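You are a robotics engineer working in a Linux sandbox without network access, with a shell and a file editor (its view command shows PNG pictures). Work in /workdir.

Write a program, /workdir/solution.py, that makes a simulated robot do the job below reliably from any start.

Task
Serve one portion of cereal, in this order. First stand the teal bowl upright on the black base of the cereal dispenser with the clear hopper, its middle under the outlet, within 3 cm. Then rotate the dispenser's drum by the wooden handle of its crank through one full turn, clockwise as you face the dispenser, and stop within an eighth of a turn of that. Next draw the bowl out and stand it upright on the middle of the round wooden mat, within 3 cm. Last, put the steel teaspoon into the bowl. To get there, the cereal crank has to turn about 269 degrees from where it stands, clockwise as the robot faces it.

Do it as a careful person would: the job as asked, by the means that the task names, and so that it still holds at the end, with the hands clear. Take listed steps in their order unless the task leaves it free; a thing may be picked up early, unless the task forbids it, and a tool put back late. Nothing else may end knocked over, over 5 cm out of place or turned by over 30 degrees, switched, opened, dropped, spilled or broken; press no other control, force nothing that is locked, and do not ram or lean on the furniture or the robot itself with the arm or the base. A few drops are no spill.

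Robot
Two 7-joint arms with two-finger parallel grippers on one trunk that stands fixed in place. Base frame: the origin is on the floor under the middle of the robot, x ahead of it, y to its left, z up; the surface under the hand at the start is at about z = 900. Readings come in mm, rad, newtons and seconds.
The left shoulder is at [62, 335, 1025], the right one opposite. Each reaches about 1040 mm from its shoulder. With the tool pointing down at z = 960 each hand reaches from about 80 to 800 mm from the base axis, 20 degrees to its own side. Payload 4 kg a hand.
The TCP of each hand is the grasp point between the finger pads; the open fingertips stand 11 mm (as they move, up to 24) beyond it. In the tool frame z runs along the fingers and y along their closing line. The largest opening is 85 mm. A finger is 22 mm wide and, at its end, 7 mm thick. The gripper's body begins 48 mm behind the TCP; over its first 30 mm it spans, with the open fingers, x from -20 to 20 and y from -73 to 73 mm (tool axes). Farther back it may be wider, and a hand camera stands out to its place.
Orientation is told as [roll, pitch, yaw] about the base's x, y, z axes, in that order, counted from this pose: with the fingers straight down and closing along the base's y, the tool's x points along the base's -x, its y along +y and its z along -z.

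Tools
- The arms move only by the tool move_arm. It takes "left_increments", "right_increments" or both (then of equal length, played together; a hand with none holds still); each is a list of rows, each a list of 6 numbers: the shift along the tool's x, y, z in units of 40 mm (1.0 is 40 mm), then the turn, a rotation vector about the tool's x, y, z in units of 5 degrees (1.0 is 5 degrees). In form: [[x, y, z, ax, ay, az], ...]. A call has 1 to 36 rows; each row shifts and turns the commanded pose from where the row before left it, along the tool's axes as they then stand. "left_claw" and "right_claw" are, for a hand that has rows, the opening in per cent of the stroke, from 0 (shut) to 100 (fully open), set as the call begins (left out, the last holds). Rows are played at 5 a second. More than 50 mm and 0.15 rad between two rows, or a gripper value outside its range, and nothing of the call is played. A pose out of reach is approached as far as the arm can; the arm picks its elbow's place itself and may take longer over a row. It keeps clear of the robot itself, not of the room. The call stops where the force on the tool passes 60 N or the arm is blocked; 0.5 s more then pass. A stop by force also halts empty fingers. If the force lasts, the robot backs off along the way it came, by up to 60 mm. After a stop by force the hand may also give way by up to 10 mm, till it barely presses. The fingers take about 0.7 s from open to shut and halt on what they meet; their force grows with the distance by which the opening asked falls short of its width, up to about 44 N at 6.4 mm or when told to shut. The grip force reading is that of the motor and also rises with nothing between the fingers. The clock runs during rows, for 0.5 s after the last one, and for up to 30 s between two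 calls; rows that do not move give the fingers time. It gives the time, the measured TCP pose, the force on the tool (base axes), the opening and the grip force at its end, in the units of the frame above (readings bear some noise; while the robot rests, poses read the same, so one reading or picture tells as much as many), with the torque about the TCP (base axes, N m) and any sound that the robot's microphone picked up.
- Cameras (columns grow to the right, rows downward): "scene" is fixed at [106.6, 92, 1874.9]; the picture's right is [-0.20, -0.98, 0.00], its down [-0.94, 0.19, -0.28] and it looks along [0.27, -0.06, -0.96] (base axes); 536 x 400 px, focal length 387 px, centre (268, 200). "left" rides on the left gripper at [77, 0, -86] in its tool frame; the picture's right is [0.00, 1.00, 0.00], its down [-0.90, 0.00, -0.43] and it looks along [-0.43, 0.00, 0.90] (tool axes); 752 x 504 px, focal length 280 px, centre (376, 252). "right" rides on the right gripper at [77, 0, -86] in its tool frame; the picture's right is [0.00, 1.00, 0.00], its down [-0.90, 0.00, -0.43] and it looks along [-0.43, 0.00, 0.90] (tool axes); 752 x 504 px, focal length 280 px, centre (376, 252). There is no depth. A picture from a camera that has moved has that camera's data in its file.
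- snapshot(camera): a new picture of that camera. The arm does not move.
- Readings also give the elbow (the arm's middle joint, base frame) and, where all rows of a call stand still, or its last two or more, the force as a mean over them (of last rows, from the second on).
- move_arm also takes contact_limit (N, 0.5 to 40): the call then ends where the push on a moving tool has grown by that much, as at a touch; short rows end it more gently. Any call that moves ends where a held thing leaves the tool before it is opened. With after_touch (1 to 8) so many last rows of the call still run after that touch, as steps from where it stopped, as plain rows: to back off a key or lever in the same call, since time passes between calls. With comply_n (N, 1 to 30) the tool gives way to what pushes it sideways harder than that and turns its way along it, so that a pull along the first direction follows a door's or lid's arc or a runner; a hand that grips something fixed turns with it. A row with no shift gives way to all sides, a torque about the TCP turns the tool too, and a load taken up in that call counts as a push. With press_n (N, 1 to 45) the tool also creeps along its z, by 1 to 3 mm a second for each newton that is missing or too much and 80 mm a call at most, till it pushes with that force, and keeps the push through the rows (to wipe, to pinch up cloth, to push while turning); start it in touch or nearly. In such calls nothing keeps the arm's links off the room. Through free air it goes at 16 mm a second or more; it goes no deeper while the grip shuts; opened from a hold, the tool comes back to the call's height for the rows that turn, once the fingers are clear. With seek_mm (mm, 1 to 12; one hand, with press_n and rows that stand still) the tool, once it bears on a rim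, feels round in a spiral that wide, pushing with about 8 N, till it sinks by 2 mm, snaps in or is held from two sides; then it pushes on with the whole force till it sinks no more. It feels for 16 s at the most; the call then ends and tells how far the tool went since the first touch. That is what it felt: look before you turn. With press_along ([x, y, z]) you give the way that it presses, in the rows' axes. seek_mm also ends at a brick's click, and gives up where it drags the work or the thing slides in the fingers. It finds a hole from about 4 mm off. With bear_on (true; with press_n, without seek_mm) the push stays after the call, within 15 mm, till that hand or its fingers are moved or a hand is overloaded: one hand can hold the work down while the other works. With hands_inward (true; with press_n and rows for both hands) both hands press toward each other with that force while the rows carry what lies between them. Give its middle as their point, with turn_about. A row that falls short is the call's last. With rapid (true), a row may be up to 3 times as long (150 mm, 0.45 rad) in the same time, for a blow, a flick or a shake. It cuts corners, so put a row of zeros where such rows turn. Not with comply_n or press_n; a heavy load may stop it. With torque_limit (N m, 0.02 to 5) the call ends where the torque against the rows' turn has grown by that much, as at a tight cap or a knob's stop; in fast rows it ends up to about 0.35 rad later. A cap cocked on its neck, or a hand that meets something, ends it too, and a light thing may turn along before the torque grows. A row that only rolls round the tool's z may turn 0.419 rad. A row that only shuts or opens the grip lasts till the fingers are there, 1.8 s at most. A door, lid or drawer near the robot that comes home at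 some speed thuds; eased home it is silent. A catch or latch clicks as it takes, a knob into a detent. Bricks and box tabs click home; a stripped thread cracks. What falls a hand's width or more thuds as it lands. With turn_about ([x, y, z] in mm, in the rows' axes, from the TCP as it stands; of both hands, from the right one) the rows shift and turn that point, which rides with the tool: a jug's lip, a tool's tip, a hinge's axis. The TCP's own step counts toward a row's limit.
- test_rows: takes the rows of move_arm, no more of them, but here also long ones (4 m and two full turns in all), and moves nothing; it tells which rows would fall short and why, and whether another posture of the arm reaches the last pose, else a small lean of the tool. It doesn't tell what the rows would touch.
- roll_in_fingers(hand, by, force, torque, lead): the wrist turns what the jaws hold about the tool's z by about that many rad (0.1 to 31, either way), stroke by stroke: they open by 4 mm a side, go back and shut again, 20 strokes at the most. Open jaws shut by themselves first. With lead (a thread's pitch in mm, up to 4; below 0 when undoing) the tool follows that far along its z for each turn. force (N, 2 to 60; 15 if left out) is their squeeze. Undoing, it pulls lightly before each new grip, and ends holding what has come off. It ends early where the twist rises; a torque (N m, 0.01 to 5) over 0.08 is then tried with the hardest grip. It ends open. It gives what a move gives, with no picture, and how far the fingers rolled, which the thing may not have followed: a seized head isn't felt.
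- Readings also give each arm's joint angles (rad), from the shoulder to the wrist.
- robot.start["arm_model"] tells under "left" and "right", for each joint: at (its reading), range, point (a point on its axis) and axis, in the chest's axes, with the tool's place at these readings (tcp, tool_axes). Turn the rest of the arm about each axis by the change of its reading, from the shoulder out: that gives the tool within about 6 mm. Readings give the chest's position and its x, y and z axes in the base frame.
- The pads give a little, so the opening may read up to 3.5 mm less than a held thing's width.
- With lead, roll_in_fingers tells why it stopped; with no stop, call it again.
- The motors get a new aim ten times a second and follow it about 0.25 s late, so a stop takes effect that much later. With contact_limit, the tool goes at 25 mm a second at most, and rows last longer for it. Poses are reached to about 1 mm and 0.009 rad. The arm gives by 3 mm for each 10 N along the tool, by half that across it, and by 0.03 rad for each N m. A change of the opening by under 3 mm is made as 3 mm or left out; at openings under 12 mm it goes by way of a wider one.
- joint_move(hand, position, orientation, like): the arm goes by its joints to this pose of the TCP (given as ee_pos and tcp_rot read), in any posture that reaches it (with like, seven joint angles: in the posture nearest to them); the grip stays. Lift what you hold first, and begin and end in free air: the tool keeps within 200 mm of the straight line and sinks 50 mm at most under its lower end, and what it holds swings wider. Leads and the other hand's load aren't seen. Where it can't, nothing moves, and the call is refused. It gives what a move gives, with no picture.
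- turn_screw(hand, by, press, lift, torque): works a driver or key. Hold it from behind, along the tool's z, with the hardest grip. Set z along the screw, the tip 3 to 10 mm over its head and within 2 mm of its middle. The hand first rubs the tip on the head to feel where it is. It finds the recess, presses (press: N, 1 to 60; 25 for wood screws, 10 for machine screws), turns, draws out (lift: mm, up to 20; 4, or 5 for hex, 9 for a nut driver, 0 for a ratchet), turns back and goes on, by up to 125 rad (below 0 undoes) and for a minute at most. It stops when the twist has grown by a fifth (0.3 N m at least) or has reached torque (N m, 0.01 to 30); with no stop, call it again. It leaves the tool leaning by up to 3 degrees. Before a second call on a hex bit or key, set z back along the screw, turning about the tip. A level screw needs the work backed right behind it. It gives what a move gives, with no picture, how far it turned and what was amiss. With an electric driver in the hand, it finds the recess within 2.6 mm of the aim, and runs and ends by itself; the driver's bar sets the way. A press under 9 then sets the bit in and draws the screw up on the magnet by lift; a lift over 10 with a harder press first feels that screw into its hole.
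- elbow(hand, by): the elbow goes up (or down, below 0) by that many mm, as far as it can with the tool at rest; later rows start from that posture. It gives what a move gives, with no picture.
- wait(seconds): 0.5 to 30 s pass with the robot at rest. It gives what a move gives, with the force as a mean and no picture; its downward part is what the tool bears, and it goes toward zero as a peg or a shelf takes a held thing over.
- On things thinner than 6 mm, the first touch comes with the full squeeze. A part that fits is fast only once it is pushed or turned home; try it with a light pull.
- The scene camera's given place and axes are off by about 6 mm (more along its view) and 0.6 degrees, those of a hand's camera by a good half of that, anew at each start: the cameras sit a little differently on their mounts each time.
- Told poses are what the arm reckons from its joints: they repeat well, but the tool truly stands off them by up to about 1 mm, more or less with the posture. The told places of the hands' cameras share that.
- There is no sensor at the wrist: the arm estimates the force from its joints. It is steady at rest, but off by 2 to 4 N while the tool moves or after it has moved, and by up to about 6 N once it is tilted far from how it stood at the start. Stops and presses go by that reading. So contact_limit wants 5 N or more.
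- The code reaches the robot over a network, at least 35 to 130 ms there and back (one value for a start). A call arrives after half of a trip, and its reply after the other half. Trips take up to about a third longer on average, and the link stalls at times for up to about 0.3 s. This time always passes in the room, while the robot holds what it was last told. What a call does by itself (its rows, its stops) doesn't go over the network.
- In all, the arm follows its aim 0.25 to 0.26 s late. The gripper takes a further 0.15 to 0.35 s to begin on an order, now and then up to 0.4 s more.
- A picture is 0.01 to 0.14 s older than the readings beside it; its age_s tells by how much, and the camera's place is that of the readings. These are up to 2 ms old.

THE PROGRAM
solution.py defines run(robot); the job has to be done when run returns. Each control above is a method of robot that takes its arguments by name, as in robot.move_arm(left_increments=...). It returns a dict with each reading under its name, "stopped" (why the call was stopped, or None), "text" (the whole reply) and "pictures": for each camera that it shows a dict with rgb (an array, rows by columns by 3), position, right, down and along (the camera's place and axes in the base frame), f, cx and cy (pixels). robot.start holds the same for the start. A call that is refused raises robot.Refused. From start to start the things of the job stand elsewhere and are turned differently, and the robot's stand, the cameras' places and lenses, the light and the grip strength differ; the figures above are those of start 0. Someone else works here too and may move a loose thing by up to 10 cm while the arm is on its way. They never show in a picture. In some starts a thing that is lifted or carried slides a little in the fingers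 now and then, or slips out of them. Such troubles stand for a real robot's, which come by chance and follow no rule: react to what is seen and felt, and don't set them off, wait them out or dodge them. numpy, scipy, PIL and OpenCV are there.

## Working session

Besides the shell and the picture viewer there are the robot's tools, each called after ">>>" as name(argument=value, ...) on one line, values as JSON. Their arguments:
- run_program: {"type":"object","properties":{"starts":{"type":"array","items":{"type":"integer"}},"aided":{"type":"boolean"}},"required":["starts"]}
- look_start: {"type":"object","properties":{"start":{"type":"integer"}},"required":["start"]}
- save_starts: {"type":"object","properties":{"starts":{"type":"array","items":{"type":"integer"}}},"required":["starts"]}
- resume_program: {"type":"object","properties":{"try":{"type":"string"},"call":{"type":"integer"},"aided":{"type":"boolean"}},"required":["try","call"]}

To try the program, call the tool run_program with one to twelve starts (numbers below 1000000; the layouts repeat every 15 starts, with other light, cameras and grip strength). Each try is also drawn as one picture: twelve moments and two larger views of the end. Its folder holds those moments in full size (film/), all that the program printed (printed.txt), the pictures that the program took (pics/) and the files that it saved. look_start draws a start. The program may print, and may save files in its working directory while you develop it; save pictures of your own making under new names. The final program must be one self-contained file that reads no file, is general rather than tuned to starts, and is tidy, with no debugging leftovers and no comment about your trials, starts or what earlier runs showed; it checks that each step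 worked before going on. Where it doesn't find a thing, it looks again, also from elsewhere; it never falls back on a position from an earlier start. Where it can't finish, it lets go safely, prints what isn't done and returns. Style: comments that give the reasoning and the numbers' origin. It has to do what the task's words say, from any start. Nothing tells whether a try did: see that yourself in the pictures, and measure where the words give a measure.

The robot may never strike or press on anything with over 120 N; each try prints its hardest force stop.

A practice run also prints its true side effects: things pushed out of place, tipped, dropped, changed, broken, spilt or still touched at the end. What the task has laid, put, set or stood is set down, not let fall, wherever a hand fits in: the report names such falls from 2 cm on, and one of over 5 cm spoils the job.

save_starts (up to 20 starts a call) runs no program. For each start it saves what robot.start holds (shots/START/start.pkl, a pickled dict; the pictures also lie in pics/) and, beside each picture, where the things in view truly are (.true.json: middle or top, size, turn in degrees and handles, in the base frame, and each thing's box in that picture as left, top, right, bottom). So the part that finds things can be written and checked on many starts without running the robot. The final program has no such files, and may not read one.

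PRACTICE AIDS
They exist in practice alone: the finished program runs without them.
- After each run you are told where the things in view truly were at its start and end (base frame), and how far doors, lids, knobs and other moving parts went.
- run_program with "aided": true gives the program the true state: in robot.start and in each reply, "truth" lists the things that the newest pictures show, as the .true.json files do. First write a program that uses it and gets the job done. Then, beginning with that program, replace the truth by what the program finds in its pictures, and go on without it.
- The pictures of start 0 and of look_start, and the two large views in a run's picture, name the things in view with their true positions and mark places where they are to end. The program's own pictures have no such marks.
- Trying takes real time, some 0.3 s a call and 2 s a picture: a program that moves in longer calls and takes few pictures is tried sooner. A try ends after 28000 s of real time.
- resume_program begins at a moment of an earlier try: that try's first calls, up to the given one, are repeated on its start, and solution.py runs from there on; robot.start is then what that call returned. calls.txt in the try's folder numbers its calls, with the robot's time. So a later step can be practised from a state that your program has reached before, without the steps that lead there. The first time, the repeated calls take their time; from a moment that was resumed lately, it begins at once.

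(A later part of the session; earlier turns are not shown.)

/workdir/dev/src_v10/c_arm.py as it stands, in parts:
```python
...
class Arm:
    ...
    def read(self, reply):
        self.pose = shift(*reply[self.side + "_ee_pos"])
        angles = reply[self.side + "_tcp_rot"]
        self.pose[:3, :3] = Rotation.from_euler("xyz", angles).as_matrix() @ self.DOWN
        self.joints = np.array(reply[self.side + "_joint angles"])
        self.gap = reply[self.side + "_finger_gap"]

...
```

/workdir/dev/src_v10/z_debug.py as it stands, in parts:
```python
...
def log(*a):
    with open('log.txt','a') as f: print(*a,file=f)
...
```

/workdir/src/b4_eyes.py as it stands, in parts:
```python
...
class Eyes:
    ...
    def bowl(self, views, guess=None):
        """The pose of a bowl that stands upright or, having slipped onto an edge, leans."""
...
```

>>> run_program(starts=[75,76,78,79,82,84,85,86], aided=true)

```text
start 75: the program ran to its end; ended at 1141 s after 438 calls; force stops 0; side effects: teaspoon was dropped, not set down; teaspoon was let fall 6 cm into its place; picture: runs/014_start75/film.png
truly, at the start (base frame, mm): cereal bowl middle [310.0, 65.0, 930.0], turned 164.0 degrees; spot under the cereal dispenser top [609.0, 20.0, 912.0], turned -90.0 degrees; cereal crank middle [537.0, 2.0, 1063.0], turned to 91.2 degrees (shut 0.0, open 360.0); trivet middle [304.0, 263.0, 905.0], turned -12.0 degrees; teaspoon middle [372.0, -154.0, 903.0], turned -178.0 degrees; crock spigot middle [419.0, -300.0, 1128.0], turned to 0.0 degrees (shut 0.0, open 70.0); water crock middle [549.0, -300.0, 1078.0], turned -90.0 degrees; sandwich press switch middle [439.0, 270.0, 928.0], turned to -7.0 degrees (shut -7.0, open 7.0); dish brush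 middle [289.0, -320.0, 920.0], turned 90.0 degrees; cereal dispenser middle [626.0, 20.0, 1080.0], turned -90.0 degrees; sandwich press plate middle [553.0, 380.0, 993.0], turned to -0.0 degrees (shut 0.0, open 100.0); sandwich press middle [576.0, 380.0, 934.0], turned -90.0 degrees; water cupboard drawer middle [409.0, -177.0, 771.0], slid to 0.0 (shut 0.0, open 406.0)
truly, at the end (base frame, mm): cereal bowl middle [291.0, 263.0, 940.0], turned -178.0 degrees; spot under the cereal dispenser top [609.0, 21.0, 912.0], turned -90.0 degrees; cereal crank middle [537.0, 22.0, 1082.0], turned to 356.1 degrees (shut 0.0, open 360.0); trivet middle [304.0, 263.0, 905.0], turned -12.0 degrees; teaspoon middle [299.0, 212.0, 912.0], turned 175.0 degrees; crock spigot middle [419.0, -300.0, 1128.0], turned to 0.0 degrees (shut 0.0, open 70.0); water crock middle [549.0, -300.0, 1078.0], turned -90.0 degrees; dish brush middle [289.0, -320.0, 920.0], turned 90.0 degrees; sandwich press switch middle [439.0, 270.0, 928.0], turned to -7.0 degrees (shut -7.0, open 7.0); sandwich press plate middle [553.0, 380.0, 993.0], turned to -0.0 degrees (shut 0.0, open 100.0)
truly, parts that move: cereal crank turns from 0 (shut) to 360 (open) degrees: 91.2 at the start, 91.2 to 356.1 on the way, 356.1 at the end; crock spigot turns from 0 (shut) to 70 (open) degrees: 0 at the start, 0 to 0 on the way, 0 at the end; sandwich press switch turns from -7 (shut) to 7 (open) degrees: -7 at the start, -7 to -7 on the way, -7 at the end; sandwich press plate turns from 0 (shut) to 100 (open) degrees: -0 at the start, -0 to -0 on the way, -0 at the end; water cupboard drawer slides from 0 (shut) to 406 (open) mm: 0 at the start, 0 to 0 on the way, 0 at the end; door-side garden louvre first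 slat turns from 0 (shut) to 76 (open) degrees: 35 at the start, 35 to 35 on the way, 35 at the end; snack cupboard drawer slides from 0 (shut) to 406 (open) mm: 0 at the start, 0 to 0 on the way, 0 at the end; door-side garden louvre crank turns from 0 (shut) to 300 (open) degrees: 140 at the start, 140 to 140 on the way, 140 at the end
Trying to put the spoon into the bowl: the left arm was stopped (stopped in row 11 (left hand): the held thing left the tool).
Trying to put the spoon into the bowl: the fingers did not shut on the spoon's handle.
Trying to put the spoon into the bowl: the left arm was stopped (stopped in row 5 (left hand): the held thing left the tool).
Trying to put the spoon into the bowl: the left arm was stopped (injected slip).
Trying to put the spoon into the bowl: the spoon is not where it was seen.
Trying to put the spoon into the bowl: no way was found that the arms can go.
Trying to put the spoon into the bowl: the spoon is not where it was seen.
Trying to put the spoon into the bowl: no way was found that the arms can go.
Trying to put the spoon into the bowl: the spoon is not where it was seen.
Trying to put the spoon into the bowl: the spoon is nowhere to be seen.
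Not done: put the spoon into the bowl; leave the crank at its full turn.

start 76: the program ran to its end; ended at 1228 s after 475 calls; force stops 0; side effects: teaspoon was dropped, not set down; teaspoon was let fall 8 cm into its place; picture: runs/014_start76/film.png
truly, at the start (base frame, mm): cereal bowl middle [272.0, 15.0, 930.0], turned -175.0 degrees; spot under the cereal dispenser top [560.0, -36.0, 912.0], turned -90.0 degrees; cereal crank middle [488.0, -55.0, 1063.0], turned to 91.2 degrees (shut 0.0, open 360.0); trivet middle [288.0, 222.0, 905.0], turned -119.0 degrees; teaspoon middle [336.0, -135.0, 903.0], turned 1.0 degrees; crock spigot middle [419.0, -300.0, 1128.0], turned to 0.0 degrees (shut 0.0, open 70.0); water crock middle [549.0, -300.0, 1078.0], turned -90.0 degrees; sandwich press switch middle [439.0, 270.0, 928.0], turned to -7.0 degrees (shut -7.0, open 7.0); dish brush middle [240.0, -376.0, 920.0], turned 90.0 degrees; cereal dispenser middle [578.0, -36.0, 1080.0], turned -90.0 degrees; sandwich press plate middle [553.0, 380.0, 993.0], turned to -0.0 degrees (shut 0.0, open 100.0); water cupboard drawer middle [409.0, -178.0, 771.0], slid to 0.0 (shut 0.0, open 406.0); sandwich press middle [576.0, 380.0, 934.0], turned -90.0 degrees
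truly, at the end (base frame, mm): cereal bowl middle [288.0, 226.0, 940.0], turned -175.0 degrees; spot under the cereal dispenser top [560.0, -36.0, 912.0], turned -90.0 degrees; cereal crank middle [488.0, -35.0, 1082.0], turned to 357.6 degrees (shut 0.0, open 360.0); trivet middle [288.0, 222.0, 905.0], turned -119.0 degrees; teaspoon middle [275.0, 135.0, 903.0], turned 6.0 degrees; crock spigot middle [419.0, -300.0, 1128.0], turned to 0.0 degrees (shut 0.0, open 70.0); water crock middle [549.0, -300.0, 1078.0], turned -90.0 degrees; dish brush middle [240.0, -376.0, 920.0], turned 90.0 degrees; sandwich press switch middle [439.0, 270.0, 928.0], turned to -7.0 degrees (shut -7.0, open 7.0); sandwich press plate middle [553.0, 380.0, 993.0], turned to -0.0 degrees (shut 0.0, open 100.0); measuring beaker middle [280.0, 524.0, 948.0], turned 90.0 degrees
truly, parts that move: cereal crank turns from 0 (shut) to 360 (open) degrees: 91.2 at the start, 91.1 to 357.6 on the way, 357.6 at the end; crock spigot turns from 0 (shut) to 70 (open) degrees: 0 at the start, 0 to 0 on the way, 0 at the end; sandwich press switch turns from -7 (shut) to 7 (open) degrees: -7 at the start, -7 to -7 on the way, -7 at the end; sandwich press plate turns from 0 (shut) to 100 (open) degrees: -0 at the start, -0 to -0 on the way, -0 at the end; water cupboard drawer slides from 0 (shut) to 406 (open) mm: 0 at the start, 0 to 0 on the way, 0 at the end; door-side garden louvre first slat turns from 0 (shut) to 76 (open) degrees: 35 at the start, 35 to 35 on the way, 35 at the end; door-side garden louvre crank turns from 0 (shut) to 300 (open) degrees: 140 at the start, 140 to 140 on the way, 140 at the end; door-side garden louvre second slat turns from 0 (shut) to 76 (open) degrees: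 35 at the start, 35 to 35 on the way, 35 at the end
Trying to put the spoon into the bowl: the left arm was stopped (stopped in row 6 (left hand): the held thing left the tool).
Trying to put the spoon into the bowl: the left arm was stopped (injected slip).
Trying to put the spoon into the bowl: the spoon is not where it was seen.
Trying to put the spoon into the bowl: no way was found that the arms can go.
Trying to put the spoon into the bowl: no way was found that the arms can go.
Trying to put the spoon into the bowl: no way was found that the arms can go.
Trying to put the spoon into the bowl: no way was found that the arms can go.
Trying to put the spoon into the bowl: the spoon is not where it was seen.
Trying to put the spoon into the bowl: the spoon lay awkwardly and had to be laid in the open first.
Trying to put the spoon into the bowl: the left arm was stopped (injected slip).
Not done: put the spoon into the bowl; leave the crank at its full turn.

start 78: the program ran to its end; ended at 1106 s after 465 calls; force stops 0; side effects: none; picture: runs/014_start78/film.png
truly, at the start (base frame, mm): cereal bowl middle [532.0, -49.0, 930.0], turned 93.0 degrees; spot under the cereal dispenser top [742.0, -80.0, 912.0], turned -90.0 degrees; cereal crank middle [670.0, -99.0, 1063.0], turned to 91.2 degrees (shut 0.0, open 360.0); trivet middle [418.0, 142.0, 905.0], turned -64.0 degrees; teaspoon middle [581.0, -233.0, 903.0], turned 160.0 degrees; crock spigot middle [569.0, -400.0, 1128.0], turned to 0.0 degrees (shut 0.0, open 70.0); dish brush middle [422.0, -420.0, 920.0], turned 90.0 degrees; sandwich press switch middle [589.0, 170.0, 928.0], turned to -7.0 degrees (shut -7.0, open 7.0); water crock middle [699.0, -400.0, 1078.0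], turned -90.0 degrees; cereal dispenser middle [760.0, -80.0, 1080.0], turned -90.0 degrees; water cupboard drawer middle [559.0, -278.0, 771.0], slid to 0.0 (shut 0.0, open 406.0); sandwich press plate middle [703.0, 280.0, 993.0], turned to -0.0 degrees (shut 0.0, open 100.0)
truly, at the end (base frame, mm): cereal bowl middle [417.0, 143.0, 940.0], turned 104.0 degrees; spot under the cereal dispenser top [742.0, -80.0, 912.0], turned -90.0 degrees; cereal crank middle [670.0, -78.0, 1082.0], turned to 355.3 degrees (shut 0.0, open 360.0); trivet middle [418.0, 142.0, 905.0], turned -64.0 degrees; teaspoon middle [447.0, 149.0, 953.0], turned -170.0 degrees; crock spigot middle [569.0, -400.0, 1128.0], turned to 0.0 degrees (shut 0.0, open 70.0); dish brush middle [422.0, -420.0, 920.0], turned 90.0 degrees; measuring beaker middle [462.0, 480.0, 948.0], turned 90.0 degrees
truly, parts that move: cereal crank turns from 0 (shut) to 360 (open) degrees: 91.2 at the start, 91 to 355.3 on the way, 355.3 at the end; crock spigot turns from 0 (shut) to 70 (open) degrees: 0 at the start, 0 to 0 on the way, 0 at the end; sandwich press switch turns from -7 (shut) to 7 (open) degrees: -7 at the start, -7 to -7 on the way, -7 at the end; water cupboard drawer slides from 0 (shut) to 406 (open) mm: 0 at the start, 0 to 0 on the way, 0 at the end; sandwich press plate turns from 0 (shut) to 100 (open) degrees: -0 at the start, -0 to -0 on the way, -0 at the end; snack cupboard drawer slides from 0 (shut) to 406 (open) mm: 0 at the start, 0 to 0 on the way, 0 at the end; door-side garden louvre second slat turns from 0 (shut) to 76 (open) degrees: 35 at the start, 35 to 35 on the way, 35 at the end; door-side garden louvre first slat turns from 0 (shut) to 76 (open) degrees: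 35 at the start, 35 to 35 on the way, 35 at the end
Trying to put the spoon into the bowl: the right arm was stopped (injected slip).
Trying to put the spoon into the bowl: no way was found that the arms can go.
Trying to put the spoon into the bowl: the fingers did not shut on the spoon's handle.
Trying to put the spoon into the bowl: the spoon lay awkwardly and had to be laid in the open first.
Trying to put the spoon into the bowl: the left arm was stopped (injected slip).
Trying to put the spoon into the bowl: the fingers did not shut on the spoon's handle.
Trying to put the spoon into the bowl: the spoon lay awkwardly and had to be laid in the open first.
Done.

start 79: the program ran to its end; ended at 646 s after 293 calls; force stops 0; side effects: none; picture: runs/014_start79/film.png
truly, at the start (base frame, mm): cereal bowl middle [432.0, -82.0, 930.0], turned -3.0 degrees; spot under the cereal dispenser top [710.0, -84.0, 912.0], turned -90.0 degrees; cereal crank middle [638.0, -103.0, 1063.0], turned to 91.2 degrees (shut 0.0, open 360.0); trivet middle [415.0, 152.0, 905.0], turned -125.0 degrees; teaspoon middle [686.0, -251.0, 903.0], turned 148.0 degrees; sandwich press switch middle [589.0, 120.0, 928.0], turned to -7.0 degrees (shut -7.0, open 7.0); crock spigot middle [569.0, -450.0, 1128.0], turned to 0.0 degrees (shut 0.0, open 70.0); dish brush middle [390.0, -424.0, 920.0], turned 90.0 degrees; sandwich press plate middle [703.0, 230.0, 993.0], turned to -0.0 degrees (shut 0.0, open 100.0); cereal dispenser middle [728.0, -84.0, 1080.0], turned -90.0 degrees
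truly, at the end (base frame, mm): cereal bowl middle [414.0, 149.0, 940.0], turned 17.0 degrees; spot under the cereal dispenser top [710.0, -84.0, 912.0], turned -90.0 degrees; cereal crank middle [638.0, -83.0, 1082.0], turned to 358.0 degrees (shut 0.0, open 360.0); trivet middle [415.0, 152.0, 905.0], turned -125.0 degrees; teaspoon middle [439.0, 156.0, 950.0], turned -162.0 degrees; dish brush middle [390.0, -424.0, 920.0], turned 90.0 degrees; measuring beaker middle [430.0, 476.0, 948.0], turned 90.0 degrees
truly, parts that move: cereal crank turns from 0 (shut) to 360 (open) degrees: 91.2 at the start, 90.9 to 358 on the way, 358 at the end; sandwich press switch turns from -7 (shut) to 7 (open) degrees: -7 at the start, -7 to -7 on the way, -7 at the end; crock spigot turns from 0 (shut) to 70 (open) degrees: 0 at the start, 0 to 0 on the way, 0 at the end; sandwich press plate turns from 0 (shut) to 100 (open) degrees: -0 at the start, -0 to -0 on the way, -0 at the end; snack cupboard drawer slides from 0 (shut) to 406 (open) mm: 0 at the start, 0 to 0 on the way, 0 at the end; water cupboard drawer slides from 0 (shut) to 406 (open) mm: 0 at the start, 0 to 0 on the way, 0 at the end; door-side garden louvre third slat turns from 0 (shut) to 76 (open) degrees: 35 at the start, 35 to 35 on the way, 35 at the end; ice maker lid turns from 0 (shut) to 88 (open) degrees: -0 at the start, -0 to -0 on the way, -0 at the end
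Trying to put the spoon into the bowl: the right arm was stopped (injected slip).
Trying to put the spoon into the bowl: the left arm was stopped (injected slip).
Done.

start 82: the program ran to its end; ended at 1321 s after 506 calls; force stops 0; side effects: teaspoon was let fall 4 cm into its place; picture: runs/014_start82/film.png
truly, at the start (base frame, mm): cereal bowl middle [356.0, 48.0, 930.0], turned 0.0 degrees; spot under the cereal dispenser top [660.0, -146.0, 912.0], turned -90.0 degrees; cereal crank middle [588.0, -165.0, 1063.0], turned to 91.2 degrees (shut 0.0, open 360.0); trivet middle [399.0, 274.0, 905.0], turned -78.0 degrees; teaspoon middle [328.0, -206.0, 903.0], turned 79.0 degrees; sandwich press switch middle [539.0, 70.0, 928.0], turned to -7.0 degrees (shut -7.0, open 7.0); sandwich press plate middle [653.0, 180.0, 993.0], turned to -0.0 degrees (shut 0.0, open 100.0); crock spigot middle [519.0, -500.0, 1128.0], turned to 0.0 degrees (shut 0.0, open 70.0); cereal dispenser middle [678.0, -146.0, 1080.0], turned -90.0 degrees; dish brush middle [340.0, -486.0, 920.0], turned 90.0 degrees; sandwich press middle [676.0, 180.0, 934.0], turned -90.0 degrees; measuring beaker middle [380.0, 414.0, 948.0], turned 90.0 degrees
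truly, at the end (base frame, mm): cereal bowl middle [392.0, 272.0, 940.0], turned 43.0 degrees; spot under the cereal dispenser top [659.0, -144.0, 912.0], turned -91.0 degrees; cereal crank middle [588.0, -142.0, 1082.0], turned to 357.2 degrees (shut 0.0, open 360.0); trivet middle [399.0, 274.0, 905.0], turned -78.0 degrees; teaspoon middle [390.0, 62.0, 902.0], turned 91.0 degrees; crock spigot middle [519.0, -500.0, 1128.0], turned to 0.0 degrees (shut 0.0, open 70.0); measuring beaker middle [380.0, 414.0, 948.0], turned 90.0 degrees; dish brush middle [340.0, -486.0, 920.0], turned 90.0 degrees; ice maker button middle [453.0, 540.0, 995.0], slid to -0.0 (shut 0.0, open 4.0); ice maker lid middle [553.0, 600.0, 1146.0], turned to -0.0 degrees (shut 0.0, open 88.0)
truly, parts that move: cereal crank turns from 0 (shut) to 360 (open) degrees: 91.2 at the start, 90.9 to 357.2 on the way, 357.2 at the end; sandwich press switch turns from -7 (shut) to 7 (open) degrees: -7 at the start, -7 to -7 on the way, -7 at the end; sandwich press plate turns from 0 (shut) to 100 (open) degrees: -0 at the start, -0 to -0 on the way, -0 at the end; crock spigot turns from 0 (shut) to 70 (open) degrees: 0 at the start, 0 to 0 on the way, 0 at the end; ice maker button slides from 0 (shut) to 4 (open) mm: -0 at the start, -0 to -0 on the way, -0 at the end; ice maker lid turns from 0 (shut) to 88 (open) degrees: -0 at the start, -0 to -0 on the way, -0 at the end; corner garden louvre crank turns from 0 (shut) to 300 (open) degrees: 140 at the start, 140 to 140 on the way, 140 at the end; door-side garden louvre third slat turns from 0 (shut) to 76 (open) degrees: 35 at the start, 35 to 35 on the way, 35 at the end
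Trying to put the spoon into the bowl: the left arm was stopped (injected slip).
Trying to put the spoon into the bowl: the spoon is not where it was seen.
Trying to put the spoon into the bowl: the fingers did not shut on the spoon's handle.
Trying to put the spoon into the bowl: the spoon is not where it was seen.
Trying to put the spoon into the bowl: the fingers did not shut on the spoon's handle.
Trying to put the spoon into the bowl: the fingers did not shut on the spoon's handle.
Trying to put the spoon into the bowl: the spoon is not where it was seen.
Trying to put the spoon into the bowl: the spoon lay awkwardly and had to be laid in the open first.
Trying to put the spoon into the bowl: the bowl stands 72 mm from the mat's middle and leans 19 degrees.
Trying to put the spoon into the bowl: the left arm was stopped (stopped in row 5 (left hand): the held thing left the tool).
Not done: put the spoon into the bowl; leave the crank at its full turn.

start 84: the program ran to its end; ended at 1299 s after 501 calls; force stops 0; side effects: teaspoon on the floor; picture: runs/014_start84/film.png
truly, at the start (base frame, mm): cereal bowl middle [387.0, -85.0, 930.0], turned -81.0 degrees; cereal crank middle [558.0, -98.0, 1063.0], turned to 91.2 degrees (shut 0.0, open 360.0); trivet middle [366.0, 224.0, 905.0], turned 2.0 degrees; teaspoon middle [417.0, -316.0, 903.0], turned 9.0 degrees; crock spigot middle [519.0, -400.0, 1128.0], turned to 0.0 degrees (shut 0.0, open 70.0); sandwich press switch middle [539.0, 170.0, 928.0], turned to -7.0 degrees (shut -7.0, open 7.0); dish brush middle [310.0, -420.0, 920.0], turned 90.0 degrees; water crock middle [649.0, -400.0, 1078.0], turned -90.0 degrees; cereal dispenser middle [648.0, -80.0, 1080.0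], turned -90.0 degrees; sandwich press plate middle [653.0, 280.0, 993.0], turned to -0.0 degrees (shut 0.0, open 100.0); sandwich press middle [676.0, 280.0, 934.0], turned -90.0 degrees; measuring beaker middle [350.0, 480.0, 948.0], turned 90.0 degrees
truly, at the end (base frame, mm): cereal bowl middle [366.0, 225.0, 940.0], turned -92.0 degrees; spot under the cereal dispenser top [630.0, -79.0, 912.0], turned -90.0 degrees; cereal crank middle [558.0, -76.0, 1081.0], turned to 352.9 degrees (shut 0.0, open 360.0); trivet middle [366.0, 224.0, 905.0], turned 2.0 degrees; teaspoon middle [234.0, 198.0, 2.0], turned 114.0 degrees; crock spigot middle [519.0, -400.0, 1128.0], turned to 0.0 degrees (shut 0.0, open 70.0); dish brush middle [310.0, -420.0, 920.0], turned 90.0 degrees; measuring beaker middle [350.0, 480.0, 948.0], turned 90.0 degrees; water crock middle [649.0, -400.0, 1078.0], turned -90.0 degrees
truly, parts that move: cereal crank turns from 0 (shut) to 360 (open) degrees: 91.2 at the start, 90.9 to 352.9 on the way, 352.9 at the end; crock spigot turns from 0 (shut) to 70 (open) degrees: 0 at the start, 0 to 0 on the way, 0 at the end; sandwich press switch turns from -7 (shut) to 7 (open) degrees: -7 at the start, -7 to -7 on the way, -7 at the end; sandwich press plate turns from 0 (shut) to 100 (open) degrees: -0 at the start, -0 to -0 on the way, -0 at the end; water cupboard drawer slides from 0 (shut) to 406 (open) mm: 0 at the start, 0 to 0 on the way, 0 at the end; door-side garden louvre third slat turns from 0 (shut) to 76 (open) degrees: 35 at the start, 35 to 35 on the way, 35 at the end; door-side garden louvre second slat turns from 0 (shut) to 76 (open) degrees: 35 at the start, 35 to 35 on the way, 35 at the end; door-side garden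 louvre first slat turns from 0 (shut) to 76 (open) degrees: 35 at the start, 35 to 35 on the way, 35 at the end
Trying to put the spoon into the bowl: the right arm was stopped (stopped in row 7 (right hand): the held thing left the tool).
Trying to put the spoon into the bowl: the right arm was stopped (injected slip).
Trying to put the spoon into the bowl: the right arm was stopped (injected slip).
Trying to put the spoon into the bowl: the spoon is not where it was seen.
Trying to put the spoon into the bowl: the spoon is not where it was seen.
Trying to put the spoon into the bowl: the spoon is not where it was seen.
Trying to put the spoon into the bowl: the spoon is not where it was seen.
Trying to put the spoon into the bowl: the spoon is not where it was seen.
Trying to put the spoon into the bowl: the spoon is not where it was seen.
Trying to put the spoon into the bowl: the spoon is nowhere to be seen.
Not done: put the spoon into the bowl; leave the crank at its full turn.

start 85: the program ran to its end; ended at 1218 s after 511 calls; force stops 0; side effects: none; picture: runs/014_start85/film.png
truly, at the start (base frame, mm): cereal bowl middle [374.0, -9.0, 930.0], turned -179.0 degrees; spot under the cereal dispenser top [610.0, -73.0, 912.0], turned -90.0 degrees; cereal crank middle [538.0, -92.0, 1063.0], turned to 91.2 degrees (shut 0.0, open 360.0); trivet middle [336.0, 280.0, 905.0], turned 80.0 degrees; teaspoon middle [437.0, -234.0, 903.0], turned 36.0 degrees; sandwich press switch middle [489.0, 120.0, 928.0], turned to -7.0 degrees (shut -7.0, open 7.0); crock spigot middle [469.0, -450.0, 1128.0], turned to 0.0 degrees (shut 0.0, open 70.0); sandwich press plate middle [603.0, 230.0, 993.0], turned to -0.0 degrees (shut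 0.0, open 100.0); cereal dispenser middle [628.0, -73.0, 1080.0], turned -90.0 degrees; sandwich press middle [626.0, 230.0, 934.0], turned -90.0 degrees; dish brush middle [290.0, -413.0, 920.0], turned 90.0 degrees; water crock middle [599.0, -450.0, 1078.0], turned -90.0 degrees; measuring beaker middle [330.0, 487.0, 948.0], turned 90.0 degrees; snack cupboard drawer middle [459.0, 277.0, 771.0], slid to 0.0 (shut 0.0, open 406.0)
truly, at the end (base frame, mm): cereal bowl middle [336.0, 280.0, 940.0], turned -180.0 degrees; spot under the cereal dispenser top [610.0, -73.0, 912.0], turned -90.0 degrees; cereal crank middle [538.0, -73.0, 1082.0], turned to 359.2 degrees (shut 0.0, open 360.0); trivet middle [336.0, 280.0, 905.0], turned 79.0 degrees; teaspoon middle [340.0, 305.0, 951.0], turned -102.0 degrees; crock spigot middle [469.0, -450.0, 1128.0], turned to 0.0 degrees (shut 0.0, open 70.0); dish brush middle [290.0, -413.0, 920.0], turned 90.0 degrees; measuring beaker middle [330.0, 487.0, 948.0], turned 90.0 degrees; water crock middle [599.0, -450.0, 1078.0], turned -90.0 degrees; sandwich press plate middle [603.0, 230.0, 993.0], turned to -0.0 degrees (shut 0.0, open 100.0); ice maker lid middle [503.0, 650.0, 1146.0], turned to -0.0 degrees (shut 0.0, open 88.0); ice maker button middle [403.0, 590.0, 995.0], slid to -0.0 (shut 0.0, open 4.0); sandwich press switch middle [489.0, 120.0, 928.0], turned to -7.0 degrees (shut -7.0, open 7.0)
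truly, parts that move: cereal crank turns from 0 (shut) to 360 (open) degrees: 91.2 at the start, 91.2 to 359.2 on the way, 359.2 at the end; sandwich press switch turns from -7 (shut) to 7 (open) degrees: -7 at the start, -7 to -7 on the way, -7 at the end; crock spigot turns from 0 (shut) to 70 (open) degrees: 0 at the start, 0 to 0 on the way, 0 at the end; sandwich press plate turns from 0 (shut) to 100 (open) degrees: -0 at the start, -0 to -0 on the way, -0 at the end; snack cupboard drawer slides from 0 (shut) to 406 (open) mm: 0 at the start, 0 to 0 on the way, 0 at the end; ice maker lid turns from 0 (shut) to 88 (open) degrees: -0 at the start, -0 to -0 on the way, -0 at the end; ice maker button slides from 0 (shut) to 4 (open) mm: -0 at the start, -0 to -0 on the way, -0 at the end; corner garden louvre crank turns from 0 (shut) to 300 (open) degrees: 140 at the start, 140 to 140 on the way, 140 at the end
Trying to look over the counter: the dispenser is nowhere to be seen.
Trying to put the spoon into the bowl: the right arm was stopped (injected slip).
Trying to put the spoon into the bowl: the left arm was stopped (stopped in row 5 (left hand): the held thing left the tool).
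Trying to put the spoon into the bowl: the spoon lay awkwardly and had to be laid in the open first.
Trying to put the spoon into the bowl: the left arm was stopped (stopped in row 10 (left hand): the held thing left the tool).
Trying to put the spoon into the bowl: the spoon lay awkwardly and had to be laid in the open first.
Trying to put the spoon into the bowl: the left arm was stopped (injected slip).
Done.

start 86: the program ran to its end; ended at 1068 s after 404 calls; force stops 0; side effects: teaspoon on the floor; picture: runs/014_start86/film.png
truly, at the start (base frame, mm): cereal bowl middle [501.0, -120.0, 930.0], turned -93.0 degrees; spot under the cereal dispenser top [710.0, -158.0, 912.0], turned -90.0 degrees; cereal crank middle [638.0, -176.0, 1063.0], turned to 91.2 degrees (shut 0.0, open 360.0); trivet middle [421.0, 118.0, 905.0], turned -3.0 degrees; teaspoon middle [370.0, -180.0, 903.0], turned -89.0 degrees; crock spigot middle [569.0, -450.0, 1128.0], turned to 0.0 degrees (shut 0.0, open 70.0); dish brush middle [390.0, -498.0, 920.0], turned 90.0 degrees; sandwich press switch middle [589.0, 120.0, 928.0], turned to -7.0 degrees (shut -7.0, open 7.0); water crock middle [699.0, -450.0, 1078.0], turned -90.0 degrees; cereal dispenser middle [728.0, -158.0, 1080.0], turned -90.0 degrees; sandwich press plate middle [703.0, 230.0, 993.0], turned to -0.0 degrees (shut 0.0, open 100.0); measuring beaker middle [430.0, 402.0, 948.0], turned 90.0 degrees; water cupboard drawer middle [559.0, -327.0, 771.0], slid to 0.0 (shut 0.0, open 406.0)
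truly, at the end (base frame, mm): cereal bowl middle [418.0, 118.0, 940.0], turned -72.0 degrees; spot under the cereal dispenser top [710.0, -158.0, 912.0], turned -90.0 degrees; cereal crank middle [638.0, -155.0, 1082.0], turned to 353.9 degrees (shut 0.0, open 360.0); trivet middle [421.0, 118.0, 905.0], turned -3.0 degrees; teaspoon middle [324.0, 80.0, 2.0], turned -160.0 degrees; crock spigot middle [569.0, -450.0, 1128.0], turned to 0.0 degrees (shut 0.0, open 70.0); measuring beaker middle [430.0, 402.0, 948.0], turned 90.0 degrees; dish brush middle [390.0, -498.0, 920.0], turned 90.0 degrees
truly, parts that move: cereal crank turns from 0 (shut) to 360 (open) degrees: 91.2 at the start, 90.7 to 354 on the way, 353.9 at the end; crock spigot turns from 0 (shut) to 70 (open) degrees: 0 at the start, 0 to 0 on the way, 0 at the end; sandwich press switch turns from -7 (shut) to 7 (open) degrees: -7 at the start, -7 to -7 on the way, -7 at the end; sandwich press plate turns from 0 (shut) to 100 (open) degrees: -0 at the start, -0 to -0 on the way, -0 at the end; water cupboard drawer slides from 0 (shut) to 406 (open) mm: 0 at the start, 0 to 0 on the way, 0 at the end; snack cupboard drawer slides from 0 (shut) to 406 (open) mm: 0 at the start, 0 to 0 on the way, 0 at the end; ice maker lid turns from 0 (shut) to 88 (open) degrees: -0 at the start, -0 to -0 on the way, -0 at the end; corner garden louvre crank turns from 0 (shut) to 300 (open) degrees: 140 at the start, 140 to 140 on the way, 140 at the end
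Trying to put the spoon into the bowl: the right arm was stopped (injected slip).
Trying to put the spoon into the bowl: the spoon is not where it was seen.
Trying to put the spoon into the bowl: the spoon is not where it was seen.
Trying to put the spoon into the bowl: the spoon is not where it was seen.
Trying to put the spoon into the bowl: the spoon is not where it was seen.
Trying to put the spoon into the bowl: the spoon is not where it was seen.
Trying to put the spoon into the bowl: no way was found that the arms can go.
Trying to put the spoon into the bowl: no way was found that the arms can go.
Trying to put the spoon into the bowl: the spoon is not where it was seen.
Trying to put the spoon into the bowl: no way was found that the arms can go.
Not done: put the spoon into the bowl; leave the crank at its full turn.
```

```bash
cd /workdir; cat > dev/slips.py <<'E'
import glob,re,sys,ast,numpy as np
for d in sorted(sum((glob.glob(f'/workdir/runs/{p}_*') for p in sys.argv[1:]),[])):
    L=open(d+'/log.txt').read().split('\n'); out=[]; held=None; bowl=[]; prev=None
    for l in L:
        m=re.match(r'\d+ move_arm (\S+ \S+) (\w+) t ([\d.]+) real \d+ (\[.*?\]) F (\[.*?\]) gap ([\d.]+)',l)
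        if l.startswith('fit teal'): prev=l
        if l.startswith('held') and prev:
            v=np.array(prev[prev.rindex('[')+1:-1].split(),float); 
            if np.linalg.norm(v[:3])>2.5 or abs(v[3:]).max()>.07: bowl.append('%.0f,%.0f,%.2f'%(v[0],v[2],v[4]))
        if not m: continue
        who,t,p,g=m[1],float(m[3]),np.array(ast.literal_eval(m[4])),float(m[6])
        if who.startswith('move_bowl') and 'left the tool' in l: bowl.append('OUT')
        if who.startswith('fingers') and held is None and 5<g<14 and p[2]<940: held=[t,p,0]
        elif held:
            held[2]+=np.linalg.norm(p-held[1]); held[1]=p
            if g<1 or g>14:
                out.append(('SLIP' if 'left the tool' in l else '')+'%.0fs/%.0f'%(t-held[0],held[2])); held=None
    print(d[-11:],'| bowl',' '.join(bowl),'| spoon',' '.join(out))
E
python dev/slips.py 007 008 009 013 014
```

```text
007_start16 | bowl  | spoon 
007_start17 | bowl  | spoon 
007_start18 | bowl  | spoon 
007_start20 | bowl  | spoon 
007_start24 | bowl  | spoon 
007_start25 | bowl  | spoon 
008_start30 | bowl  | spoon 
008_start36 | bowl -0,4,0.01 | spoon 
008_start41 | bowl 0,4,0.00 | spoon 
008_start44 | bowl 3,1,-0.02 -1,6,-0.06 | spoon 
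009_start46 | bowl 1,4,-0.04 -1,3,-0.06 -1,7,0.09 | spoon 
009_start47 | bowl  | spoon 
009_start48 | bowl  | spoon 
009_start49 | bowl 2,2,-0.01 | spoon 
009_start50 | bowl 3,1,-0.03 | spoon 
009_start51 | bowl  | spoon 
009_start52 | bowl  | spoon 
009_start53 | bowl -0,5,-0.03 | spoon 
009_start54 | bowl 3,3,-0.03 | spoon 
009_start55 | bowl 0,3,-0.01 | spoon 
009_start57 | bowl -1,2,-0.00 4,2,-0.02 -0,3,0.01 | spoon 
009_start58 | bowl  | spoon 
013_start60 | bowl 0,8,-0.01 -0,3,-0.00 -2,2,0.02 -4,2,-0.03 | spoon 10s/377 8s/123 SLIP4s/84 SLIP3s/44 8s/135
013_start62 | bowl -2,3,-0.00 2,2,-0.04 | spoon 10s/452 7s/105 SLIP5s/174 9s/238 SLIP6s/249 9s/248
013_start63 | bowl 3,2,0.05 2,2,-0.01 | spoon 9s/352 8s/108 8s/154 11s/300 18s/394 9s/312
013_start65 | bowl 0,3,-0.00 -1,3,-0.01 | spoon 10s/456 8s/105 9s/187
013_start66 | bowl -4,0,0.02 -0,3,0.07 1,4,-0.02 1,3,-0.02 0,3,-0.03 | spoon 10s/215 9s/172 9s/103 10s/61 SLIP2s/43 9s/123 10s/85 8s/152
013_start68 | bowl  | spoon SLIP2s/43 10s/381 8s/124 9s/169 11s/191
013_start72 | bowl 2,1,0.04 | spoon 10s/342 8s/117 8s/135
013_start74 | bowl 4,8,-0.02 -2,5,-0.04 -2,3,-0.03 2,4,-0.02 | spoon SLIP7s/473 8s/218 7s/118 SLIP2s/43 8s/168
014_start75 | bowl -0,6,-0.00 | spoon SLIP5s/262 SLIP4s/97 9s/158
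014_start76 | bowl 2,4,-0.03 0,-3,0.01 -0,4,-0.09 | spoon SLIP2s/34 9s/315 10s/97 8s/140
014_start78 | bowl  | spoon 9s/365 11s/140 8s/185 10s/84 12s/230
014_start79 | bowl 1,4,-0.01 | spoon 12s/458 8s/156 13s/251
014_start82 | bowl -0,3,0.00 3,4,-0.01 -1,3,-0.02 | spoon 10s/437 SLIP4s/127
014_start84 | bowl 1,6,-0.00 -3,2,-0.06 | spoon SLIP2s/43 11s/496 9s/185
014_start85 | bowl 1,3,-0.01 3,3,-0.05 | spoon 12s/463 SLIP2s/13 11s/204 SLIP6s/30 10s/42 9s/224 15s/303
014_start86 | bowl 2,3,-0.02 | spoon 9s/241
```

```bash
cd /workdir; grep -E "^(top|fit|crock|obst|TROUBLE|dispenser)" runs/014_start85/log.txt | head -12 | cut -c1-150; for s in 75 76 78 82; do echo "== $s"; awk '/STEP put/{p=1} p' runs/014_start$s/log.txt | grep -E "^(INJECT|fallen|candidates|TROUBLE|spoon near|touch)|snap scene|fingers move.* gap [0-9]\.[0-9]" | awk '/INJECT/{p=1} p' | sed -E "s/[0-9]+ snap scene \(' bowl', ([^)]*)\)/B\1/; s/move_arm fingers move//; s/ t [0-9.]+ real [0-9]+//; s/ F \[[^]]*\]//; s/ q .*//; s/(\.[0-9][0-9])[0-9]+/\1/g" | cut -c1-105 | head -36; done
```

```text
top 899.9882063870098
fit dark [380.] [0.54] [-9.54 -5.12 -0.01]
fit dark [379.  16.] [0.54 0.11] [-0.02 -0.16  0.   -0.15]
TROUBLE the dispenser is nowhere to be seen
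top 899.9754507714222
fit dark [407.] [0.59] [-0.35 17.61  0.17]
fit dark [415. 153.] [0.6 0.8] [-0.37 -0.15  0.   -0.06]
crock 3.2271695
fit red [526.] [0.84] [1.13 1.66 0.  ]
obstacles [  20. -378.    0.] [ -6. 304.   0.]
fit dark [176.] [0.73] [ 0.44  0.92 -0.  ]
fit dark [170.  85.] [0.71 0.83] [-0.14 -0.5   0.   -0.03]
== 75
INJECT 110
TROUBLE the left arm was stopped (injected slip)
B[291.0, 263.0, 940.0], 0 ('spoon', [299.0, 212.0, 912.0], 178)
candidates (0.8, [247.0, -467.0]) (0.73, [334.0, -449.0]) (0.48, [285.0, 513.0])
fallen 0.24 [211. 243. 900.] 132.0
spoon near 0.65 [ 26. -32.] [ 255.7 -426.2  900. ]
TROUBLE the spoon is not where it was seen
B[291.0, 263.0, 940.0], 0 ('spoon', [299.0, 212.0, 912.0], 178)
candidates (0.41, [258.0, -477.0]) (0.49, [741.0, 83.0]) (0.47, [362.0, -456.0])
fallen 0.21 [205. 249. 900.] 132.0
TROUBLE no way was found that the arms can go
B[291.0, 263.0, 940.0], 0 ('spoon', [299.0, 212.0, 912.0], 178)
candidates (0.76, [300.0, -494.0]) (0.38, [242.0, -457.0]) (0.58, [364.0, -472.0])
fallen 0.21 [219. 242. 900.] 126.0
spoon near 0.65 [ 38.4 -36.1] [ 289.8 -448.   900. ]
TROUBLE the spoon is not where it was seen
B[291.0, 263.0, 940.0], 0 ('spoon', [299.0, 212.0, 912.0], 178)
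candidates (0.5, [249.0, -467.0]) (0.41, [334.0, -449.0]) (0.56, [421.0, 405.0])
fallen 0.25 [206. 247. 900.] 135.0
TROUBLE no way was found that the arms can go
B[291.0, 263.0, 940.0], 0 ('spoon', [299.0, 212.0, 912.0], 178)
candidates (0.4, [258.0, -477.0]) (0.53, [324.0, -477.0]) (0.53, [285.0, 513.0])
fallen 0.21 [206. 250. 900.] 129.0
spoon near 0.73 [ 19.  -22.8] [ 315.2 -458.7  900. ]
TROUBLE the spoon is not where it was seen
B[291.0, 263.0, 940.0], 0 ('spoon', [299.0, 212.0, 912.0], 178)
candidates (0.36, [302.0, -494.0]) (0.21, [366.0, -472.0]) (0.33, [244.0, -457.0])
fallen 0.20 [261. 187. 900.] 132.0
TROUBLE the spoon is nowhere to be seen
== 76
INJECT 101
TROUBLE the left arm was stopped (injected slip)
B[288.0, 226.0, 940.0], 0 ('spoon', [286.0, 126.0, 903.0], 0)
candidates (0.91, [310.0, -526.0]) (0.76, [427.0, 371.0]) (0.72, [285.0, 129.0])
spoon near 0.58 [ 20.  -34.4] [ 347.1 -525.4  900. ]
TROUBLE the spoon is not where it was seen
B[288.0, 226.0, 940.0], 0 ('spoon', [286.0, 126.0, 903.0], 0)
candidates (0.96, [427.0, 375.0]) (0.78, [359.0, -486.0]) (0.7, [373.0, 165.0])
TROUBLE no way was found that the arms can go
B[288.0, 226.0, 940.0], 0 ('spoon', [286.0, 126.0, 903.0], 0)
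candidates (0.88, [301.0, -495.0]) (0.84, [427.0, 369.0]) (0.84, [308.0, -574.0])
fallen 0.49 [297. 129. 900.] 3.00
TROUBLE no way was found that the arms can go
B[288.0, 226.0, 940.0], 0 ('spoon', [286.0, 126.0, 903.0], 0)
candidates (0.59, [310.0, -526.0]) (0.87, [427.0, 373.0]) (0.84, [273.0, 127.0])
fallen 0.48 [295. 129. 900.] 3.00
TROUBLE no way was found that the arms can go
B[288.0, 226.0, 940.0], 0 ('spoon', [286.0, 126.0, 903.0], 0)
candidates (0.99, [427.0, 377.0]) (0.81, [359.0, -488.0]) (0.76, [287.0, 128.0])
TROUBLE no way was found that the arms can go
B[288.0, 226.0, 940.0], 0 ('spoon', [286.0, 126.0, 903.0], 0)
candidates (0.95, [301.0, -495.0]) (0.78, [308.0, -574.0]) (0.76, [358.0, -514.0])
spoon near 0.82 [-64.8 -10.7] [ 236.6 -505.   900. ]
TROUBLE the spoon is not where it was seen
B[288.0, 226.0, 940.0], 0 ('spoon', [286.0, 126.0, 903.0], 0)
candidates (0.56, [310.0, -526.0]) (0.79, [427.0, 369.0]) (0.78, [285.0, 129.0])
fallen 0.48 [293. 127. 900.] 3.00
touch -0.22
418  left [239.2, 123.3, 926.6] gap 9.6
B[288.0, 226.0, 940.0], 0 ('spoon', [287.0, 129.0, 918.0], 0)
TROUBLE the spoon lay awkwardly and had to be laid in the open first
B[288.0, 226.0, 940.0], 0 ('spoon', [299.0, 71.0, 903.0], 0)
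candidates (1.76, [296.0, 72.0]) (0.97, [427.0, 371.0]) (0.85, [359.0, -488.0])
spoon near 1.80 [-3.   3.4] [299.5  71.7 900. ]
spoon near 1.62 [0. 0.] [299.5  71.7 900. ]
touch -0.10
== 78
INJECT 106
TROUBLE the right arm was stopped (injected slip)
B[417.0, 143.0, 940.0], 0 ('spoon', [455.0, 55.0, 903.0], 0)
candidates (0.61, [576.0, 386.0]) (0.61, [352.0, 72.0]) (0.56, [425.0, 3.0])
fallen 0.32 [454.  52. 900.] 6.00
TROUBLE no way was found that the arms can go
B[417.0, 143.0, 940.0], 0 ('spoon', [455.0, 55.0, 903.0], 0)
candidates (0.62, [425.0, 7.0]) (0.53, [547.0, -541.0]) (0.51, [466.0, -569.0])
fallen 0.32 [454.  54. 900.] 9.0
touch -0.19
235  left [428.4, 1.1, 923.9] gap 0.0
TROUBLE the fingers did not shut on the spoon's handle
B[417.0, 143.0, 940.0], 0 ('spoon', [455.0, 55.0, 903.0], 0)
candidates (1.07, [456.0, 54.0]) (0.79, [354.0, 72.0]) (0.62, [574.0, 384.0])
touch -0.29
273  left [497.4, 54.8, 924.2] gap 9.5
B[417.0, 143.0, 940.0], 0 ('spoon', [454.0, 54.0, 917.0], 1)
TROUBLE the spoon lay awkwardly and had to be laid in the open first
B[417.0, 143.0, 940.0], 0 ('spoon', [445.0, -82.0, 903.0], 0)
candidates (1.23, [446.0, -81.0]) (0.71, [380.0, -40.0]) (0.61, [409.0, -141.0])
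spoon near 1.12 [-1.   2.4] [445.1 -81.5 900. ]
spoon near 1.15 [-0.  0.] [445.1 -81.5 900. ]
touch -0.29
316  left [451.3, -82.1, 924.5] gap 9.5
B[417.0, 143.0, 940.0], 0 ('spoon', [436.0, -23.0, 948.0], 0)
INJECT 96
TROUBLE the left arm was stopped (injected slip)
B[417.0, 143.0, 940.0], 0 ('spoon', [446.0, 50.0, 903.0], 0)
candidates (0.64, [427.0, 3.0]) (0.56, [547.0, -541.0]) (0.51, [466.0, -569.0])
fallen 0.31 [444.  47. 900.] 9.0
touch -0.19
357  left [429.8, -2.8, 923.9] gap 0.0
TROUBLE the fingers did not shut on the spoon's handle
B[417.0, 143.0, 940.0], 0 ('spoon', [446.0, 50.0, 903.0], 0)
candidates (1.1, [446.0, 49.0]) (0.63, [586.0, 382.0]) (0.63, [379.0, -8.0])
touch -0.31
== 82
INJECT 106
TROUBLE the left arm was stopped (injected slip)
B[393.0, 272.0, 940.0], 0 ('spoon', [388.0, 190.0, 921.0], 146)
candidates (0.93, [364.0, -690.0]) (0.79, [584.0, -694.0]) (0.79, [391.0, 135.0])
spoon near 0.59 [54.7 12.5] [ 310.2 -712.8  900. ]
TROUBLE the spoon is not where it was seen
B[393.0, 272.0, 940.0], 0 ('spoon', [388.0, 190.0, 921.0], 146)
candidates (0.49, [358.0, -690.0]) (0.44, [538.0, -692.0]) (0.67, [391.0, 137.0])
fallen 0.33 [385. 191. 900.] 99.0
touch -0.20
270  left [385.0, 97.0, 924.0] gap 0.0
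TROUBLE the fingers did not shut on the spoon's handle
B[393.0, 272.0, 940.0], 0 ('spoon', [388.0, 190.0, 921.0], 146)
candidates (1.06, [277.0, -464.0]) (0.52, [356.0, -691.0]) (0.75, [391.0, 135.0])
spoon near 1.18 [32.7 10.5] [ 279.7 -495.4  900. ]
TROUBLE the spoon is not where it was seen
B[393.0, 272.0, 940.0], 0 ('spoon', [388.0, 190.0, 921.0], 146)
candidates (0.59, [366.0, -690.0]) (0.47, [538.0, -692.0]) (0.78, [391.0, 135.0])
fallen 0.34 [392. 190. 900.] 87.0
touch -0.30
332  left [383.0, 95.1, 923.9] gap 0.0
TROUBLE the fingers did not shut on the spoon's handle
B[393.0, 272.0, 940.0], 0 ('spoon', [388.0, 190.0, 921.0], 146)
candidates (0.47, [358.0, -691.0]) (0.71, [391.0, 137.0]) (0.71, [668.0, -692.0])
fallen 0.31 [383. 197. 900.] 99.0
touch -0.10
363  left [383.5, 96.8, 924.0] gap 0.0
TROUBLE the fingers did not shut on the spoon's handle
B[393.0, 272.0, 940.0], 0 ('spoon', [388.0, 190.0, 921.0], 146)
candidates (0.61, [277.0, -464.0]) (0.76, [380.0, -685.0]) (0.7, [391.0, 135.0])
fallen 0.32 [392. 182. 900.] 90.0
spoon near 0.57 [26.  -5.5] [ 404.  -708.3  900. ]
TROUBLE the spoon is not where it was seen
B[393.0, 272.0, 940.0], 0 ('spoon', [388.0, 190.0, 921.0], 146)
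candidates (0.58, [364.0, -690.0]) (0.76, [389.0, 135.0]) (0.43, [538.0, -692.0])
fallen 0.32 [385. 195. 900.] 99.0
```

```bash
cd /workdir/dev; cat > t_out.py <<'E'
import glob,re,ast,json,math,numpy as np
R=[]
for d in sorted(glob.glob('/workdir/runs/01[3-9]_*')):
    rows=[json.loads(l) for l in open(d+'/views.jsonl')]; L=open(d+'/log.txt').read().split('\n')
    for i,l in enumerate(L):
        m=re.match(r'INJECT (\d+)$',l)
        if not m: continue
        n=int(L[i+1].split()[0]); T=lambda r:{t['name']:t for t in r['truth'] or []}
        b=[T(r) for r in rows if r['n']<n and 'teaspoon' in T(r) and 'cereal bowl' in T(r)][-1]; a=[T(r) for r in rows if r['n']>n and 'teaspoon' in T(r)]
        p=np.array(ast.literal_eval(re.search(r'real \d+ (\[.*?\])',L[i+1])[1])); B=np.array(b['cereal bowl']['centre'])
        az=math.degrees(math.atan2(*(p-B)[1::-1])); rel=(b['teaspoon']['yaw']+180-az+180)%360-180
        if a:
            s=a[0]['teaspoon']; c=np.array(s['centre'])-B; az2=math.degrees(math.atan2(c[1],c[0]))
            o='r %3.0f z %.0f tilt %3d rel %4.0f'%(math.hypot(*c[:2]),s['centre'][2],s['tilt'],(s['yaw']+180-az2+180)%360-180)
        else: o='gone'
        R.append((int(m[1]),abs(rel),d[-2:],o))
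for r in sorted(R): print('%d rel %3.0f  %s -> %s'%r)
E
python t_out.py
```

```text
72 rel  62  66 -> r 124 z 902 tilt 178 rel   68
81 rel 137  85 -> r 132 z 903 tilt   0 rel  111
82 rel  27  63 -> r  46 z 956 tilt 138 rel   14
82 rel  35  62 -> r  54 z 958 tilt 139 rel  -28
90 rel  33  62 -> r 107 z 902 tilt 178 rel  -91
92 rel  16  65 -> r  47 z 956 tilt  36 rel  -17
94 rel 179  68 -> r  90 z 909 tilt  90 rel  110
95 rel  79  76 -> gone
96 rel  29  63 -> r  73 z 918 tilt  14 rel   12
96 rel  77  78 -> r  97 z 903 tilt   0 rel   79
97 rel  42  79 -> r 149 z 903 tilt   0 rel  108
98 rel 136  84 -> r 135 z 2 tilt 178 rel  102
100 rel 132  60 -> r  94 z 909 tilt  90 rel   93
101 rel  86  76 -> r 100 z 903 tilt   0 rel  -83
101 rel 123  74 -> r 107 z 909 tilt  90 rel  104
104 rel 142  84 -> r 114 z 902 tilt 178 rel -112
106 rel  28  82 -> r  82 z 921 tilt 146 rel    6
106 rel  40  78 -> r  96 z 903 tilt   0 rel   68
106 rel  90  72 -> r 151 z 909 tilt  90 rel   89
106 rel 170  86 -> r 101 z 2 tilt 178 rel  178
107 rel  48  79 -> r 125 z 902 tilt 178 rel   57
108 rel  86  66 -> r 111 z 903 tilt   0 rel   85
109 rel 179  85 -> r 106 z 903 tilt   0 rel  115
110 rel 149  75 -> r  52 z 912 tilt 178 rel   76
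115 rel 167  72 -> r 149 z 902 tilt 178 rel   92
122 rel  25  65 -> r 111 z 903 tilt   0 rel  -54
127 rel  36  62 -> r 134 z 903 tilt   0 rel  -27
127 rel  96  74 -> r 126 z 903 tilt   0 rel   94
129 rel 125  60 -> r 129 z 903 tilt   0 rel  126
131 rel  69  66 -> r 133 z 903 tilt   0 rel   70
134 rel  40  63 -> r 131 z 903 tilt   0 rel   38
134 rel 102  68 -> r 130 z 903 tilt   0 rel -122
140 rel 109  68 -> r 138 z 903 tilt   0 rel -107
146 rel 100  74 -> r 146 z 903 tilt   0 rel  102
150 rel 132  60 -> r 146 z 903 tilt   0 rel  130
152 rel  44  63 -> r 149 z 903 tilt   0 rel   45
154 rel  25  65 -> r 155 z 903 tilt   0 rel  -29
156 rel  41  62 -> r 156 z 903 tilt   0 rel  -40
159 rel  46  66 -> r 156 z 903 tilt   0 rel   41
164 rel 172  72 -> r 165 z 903 tilt   0 rel  168
```

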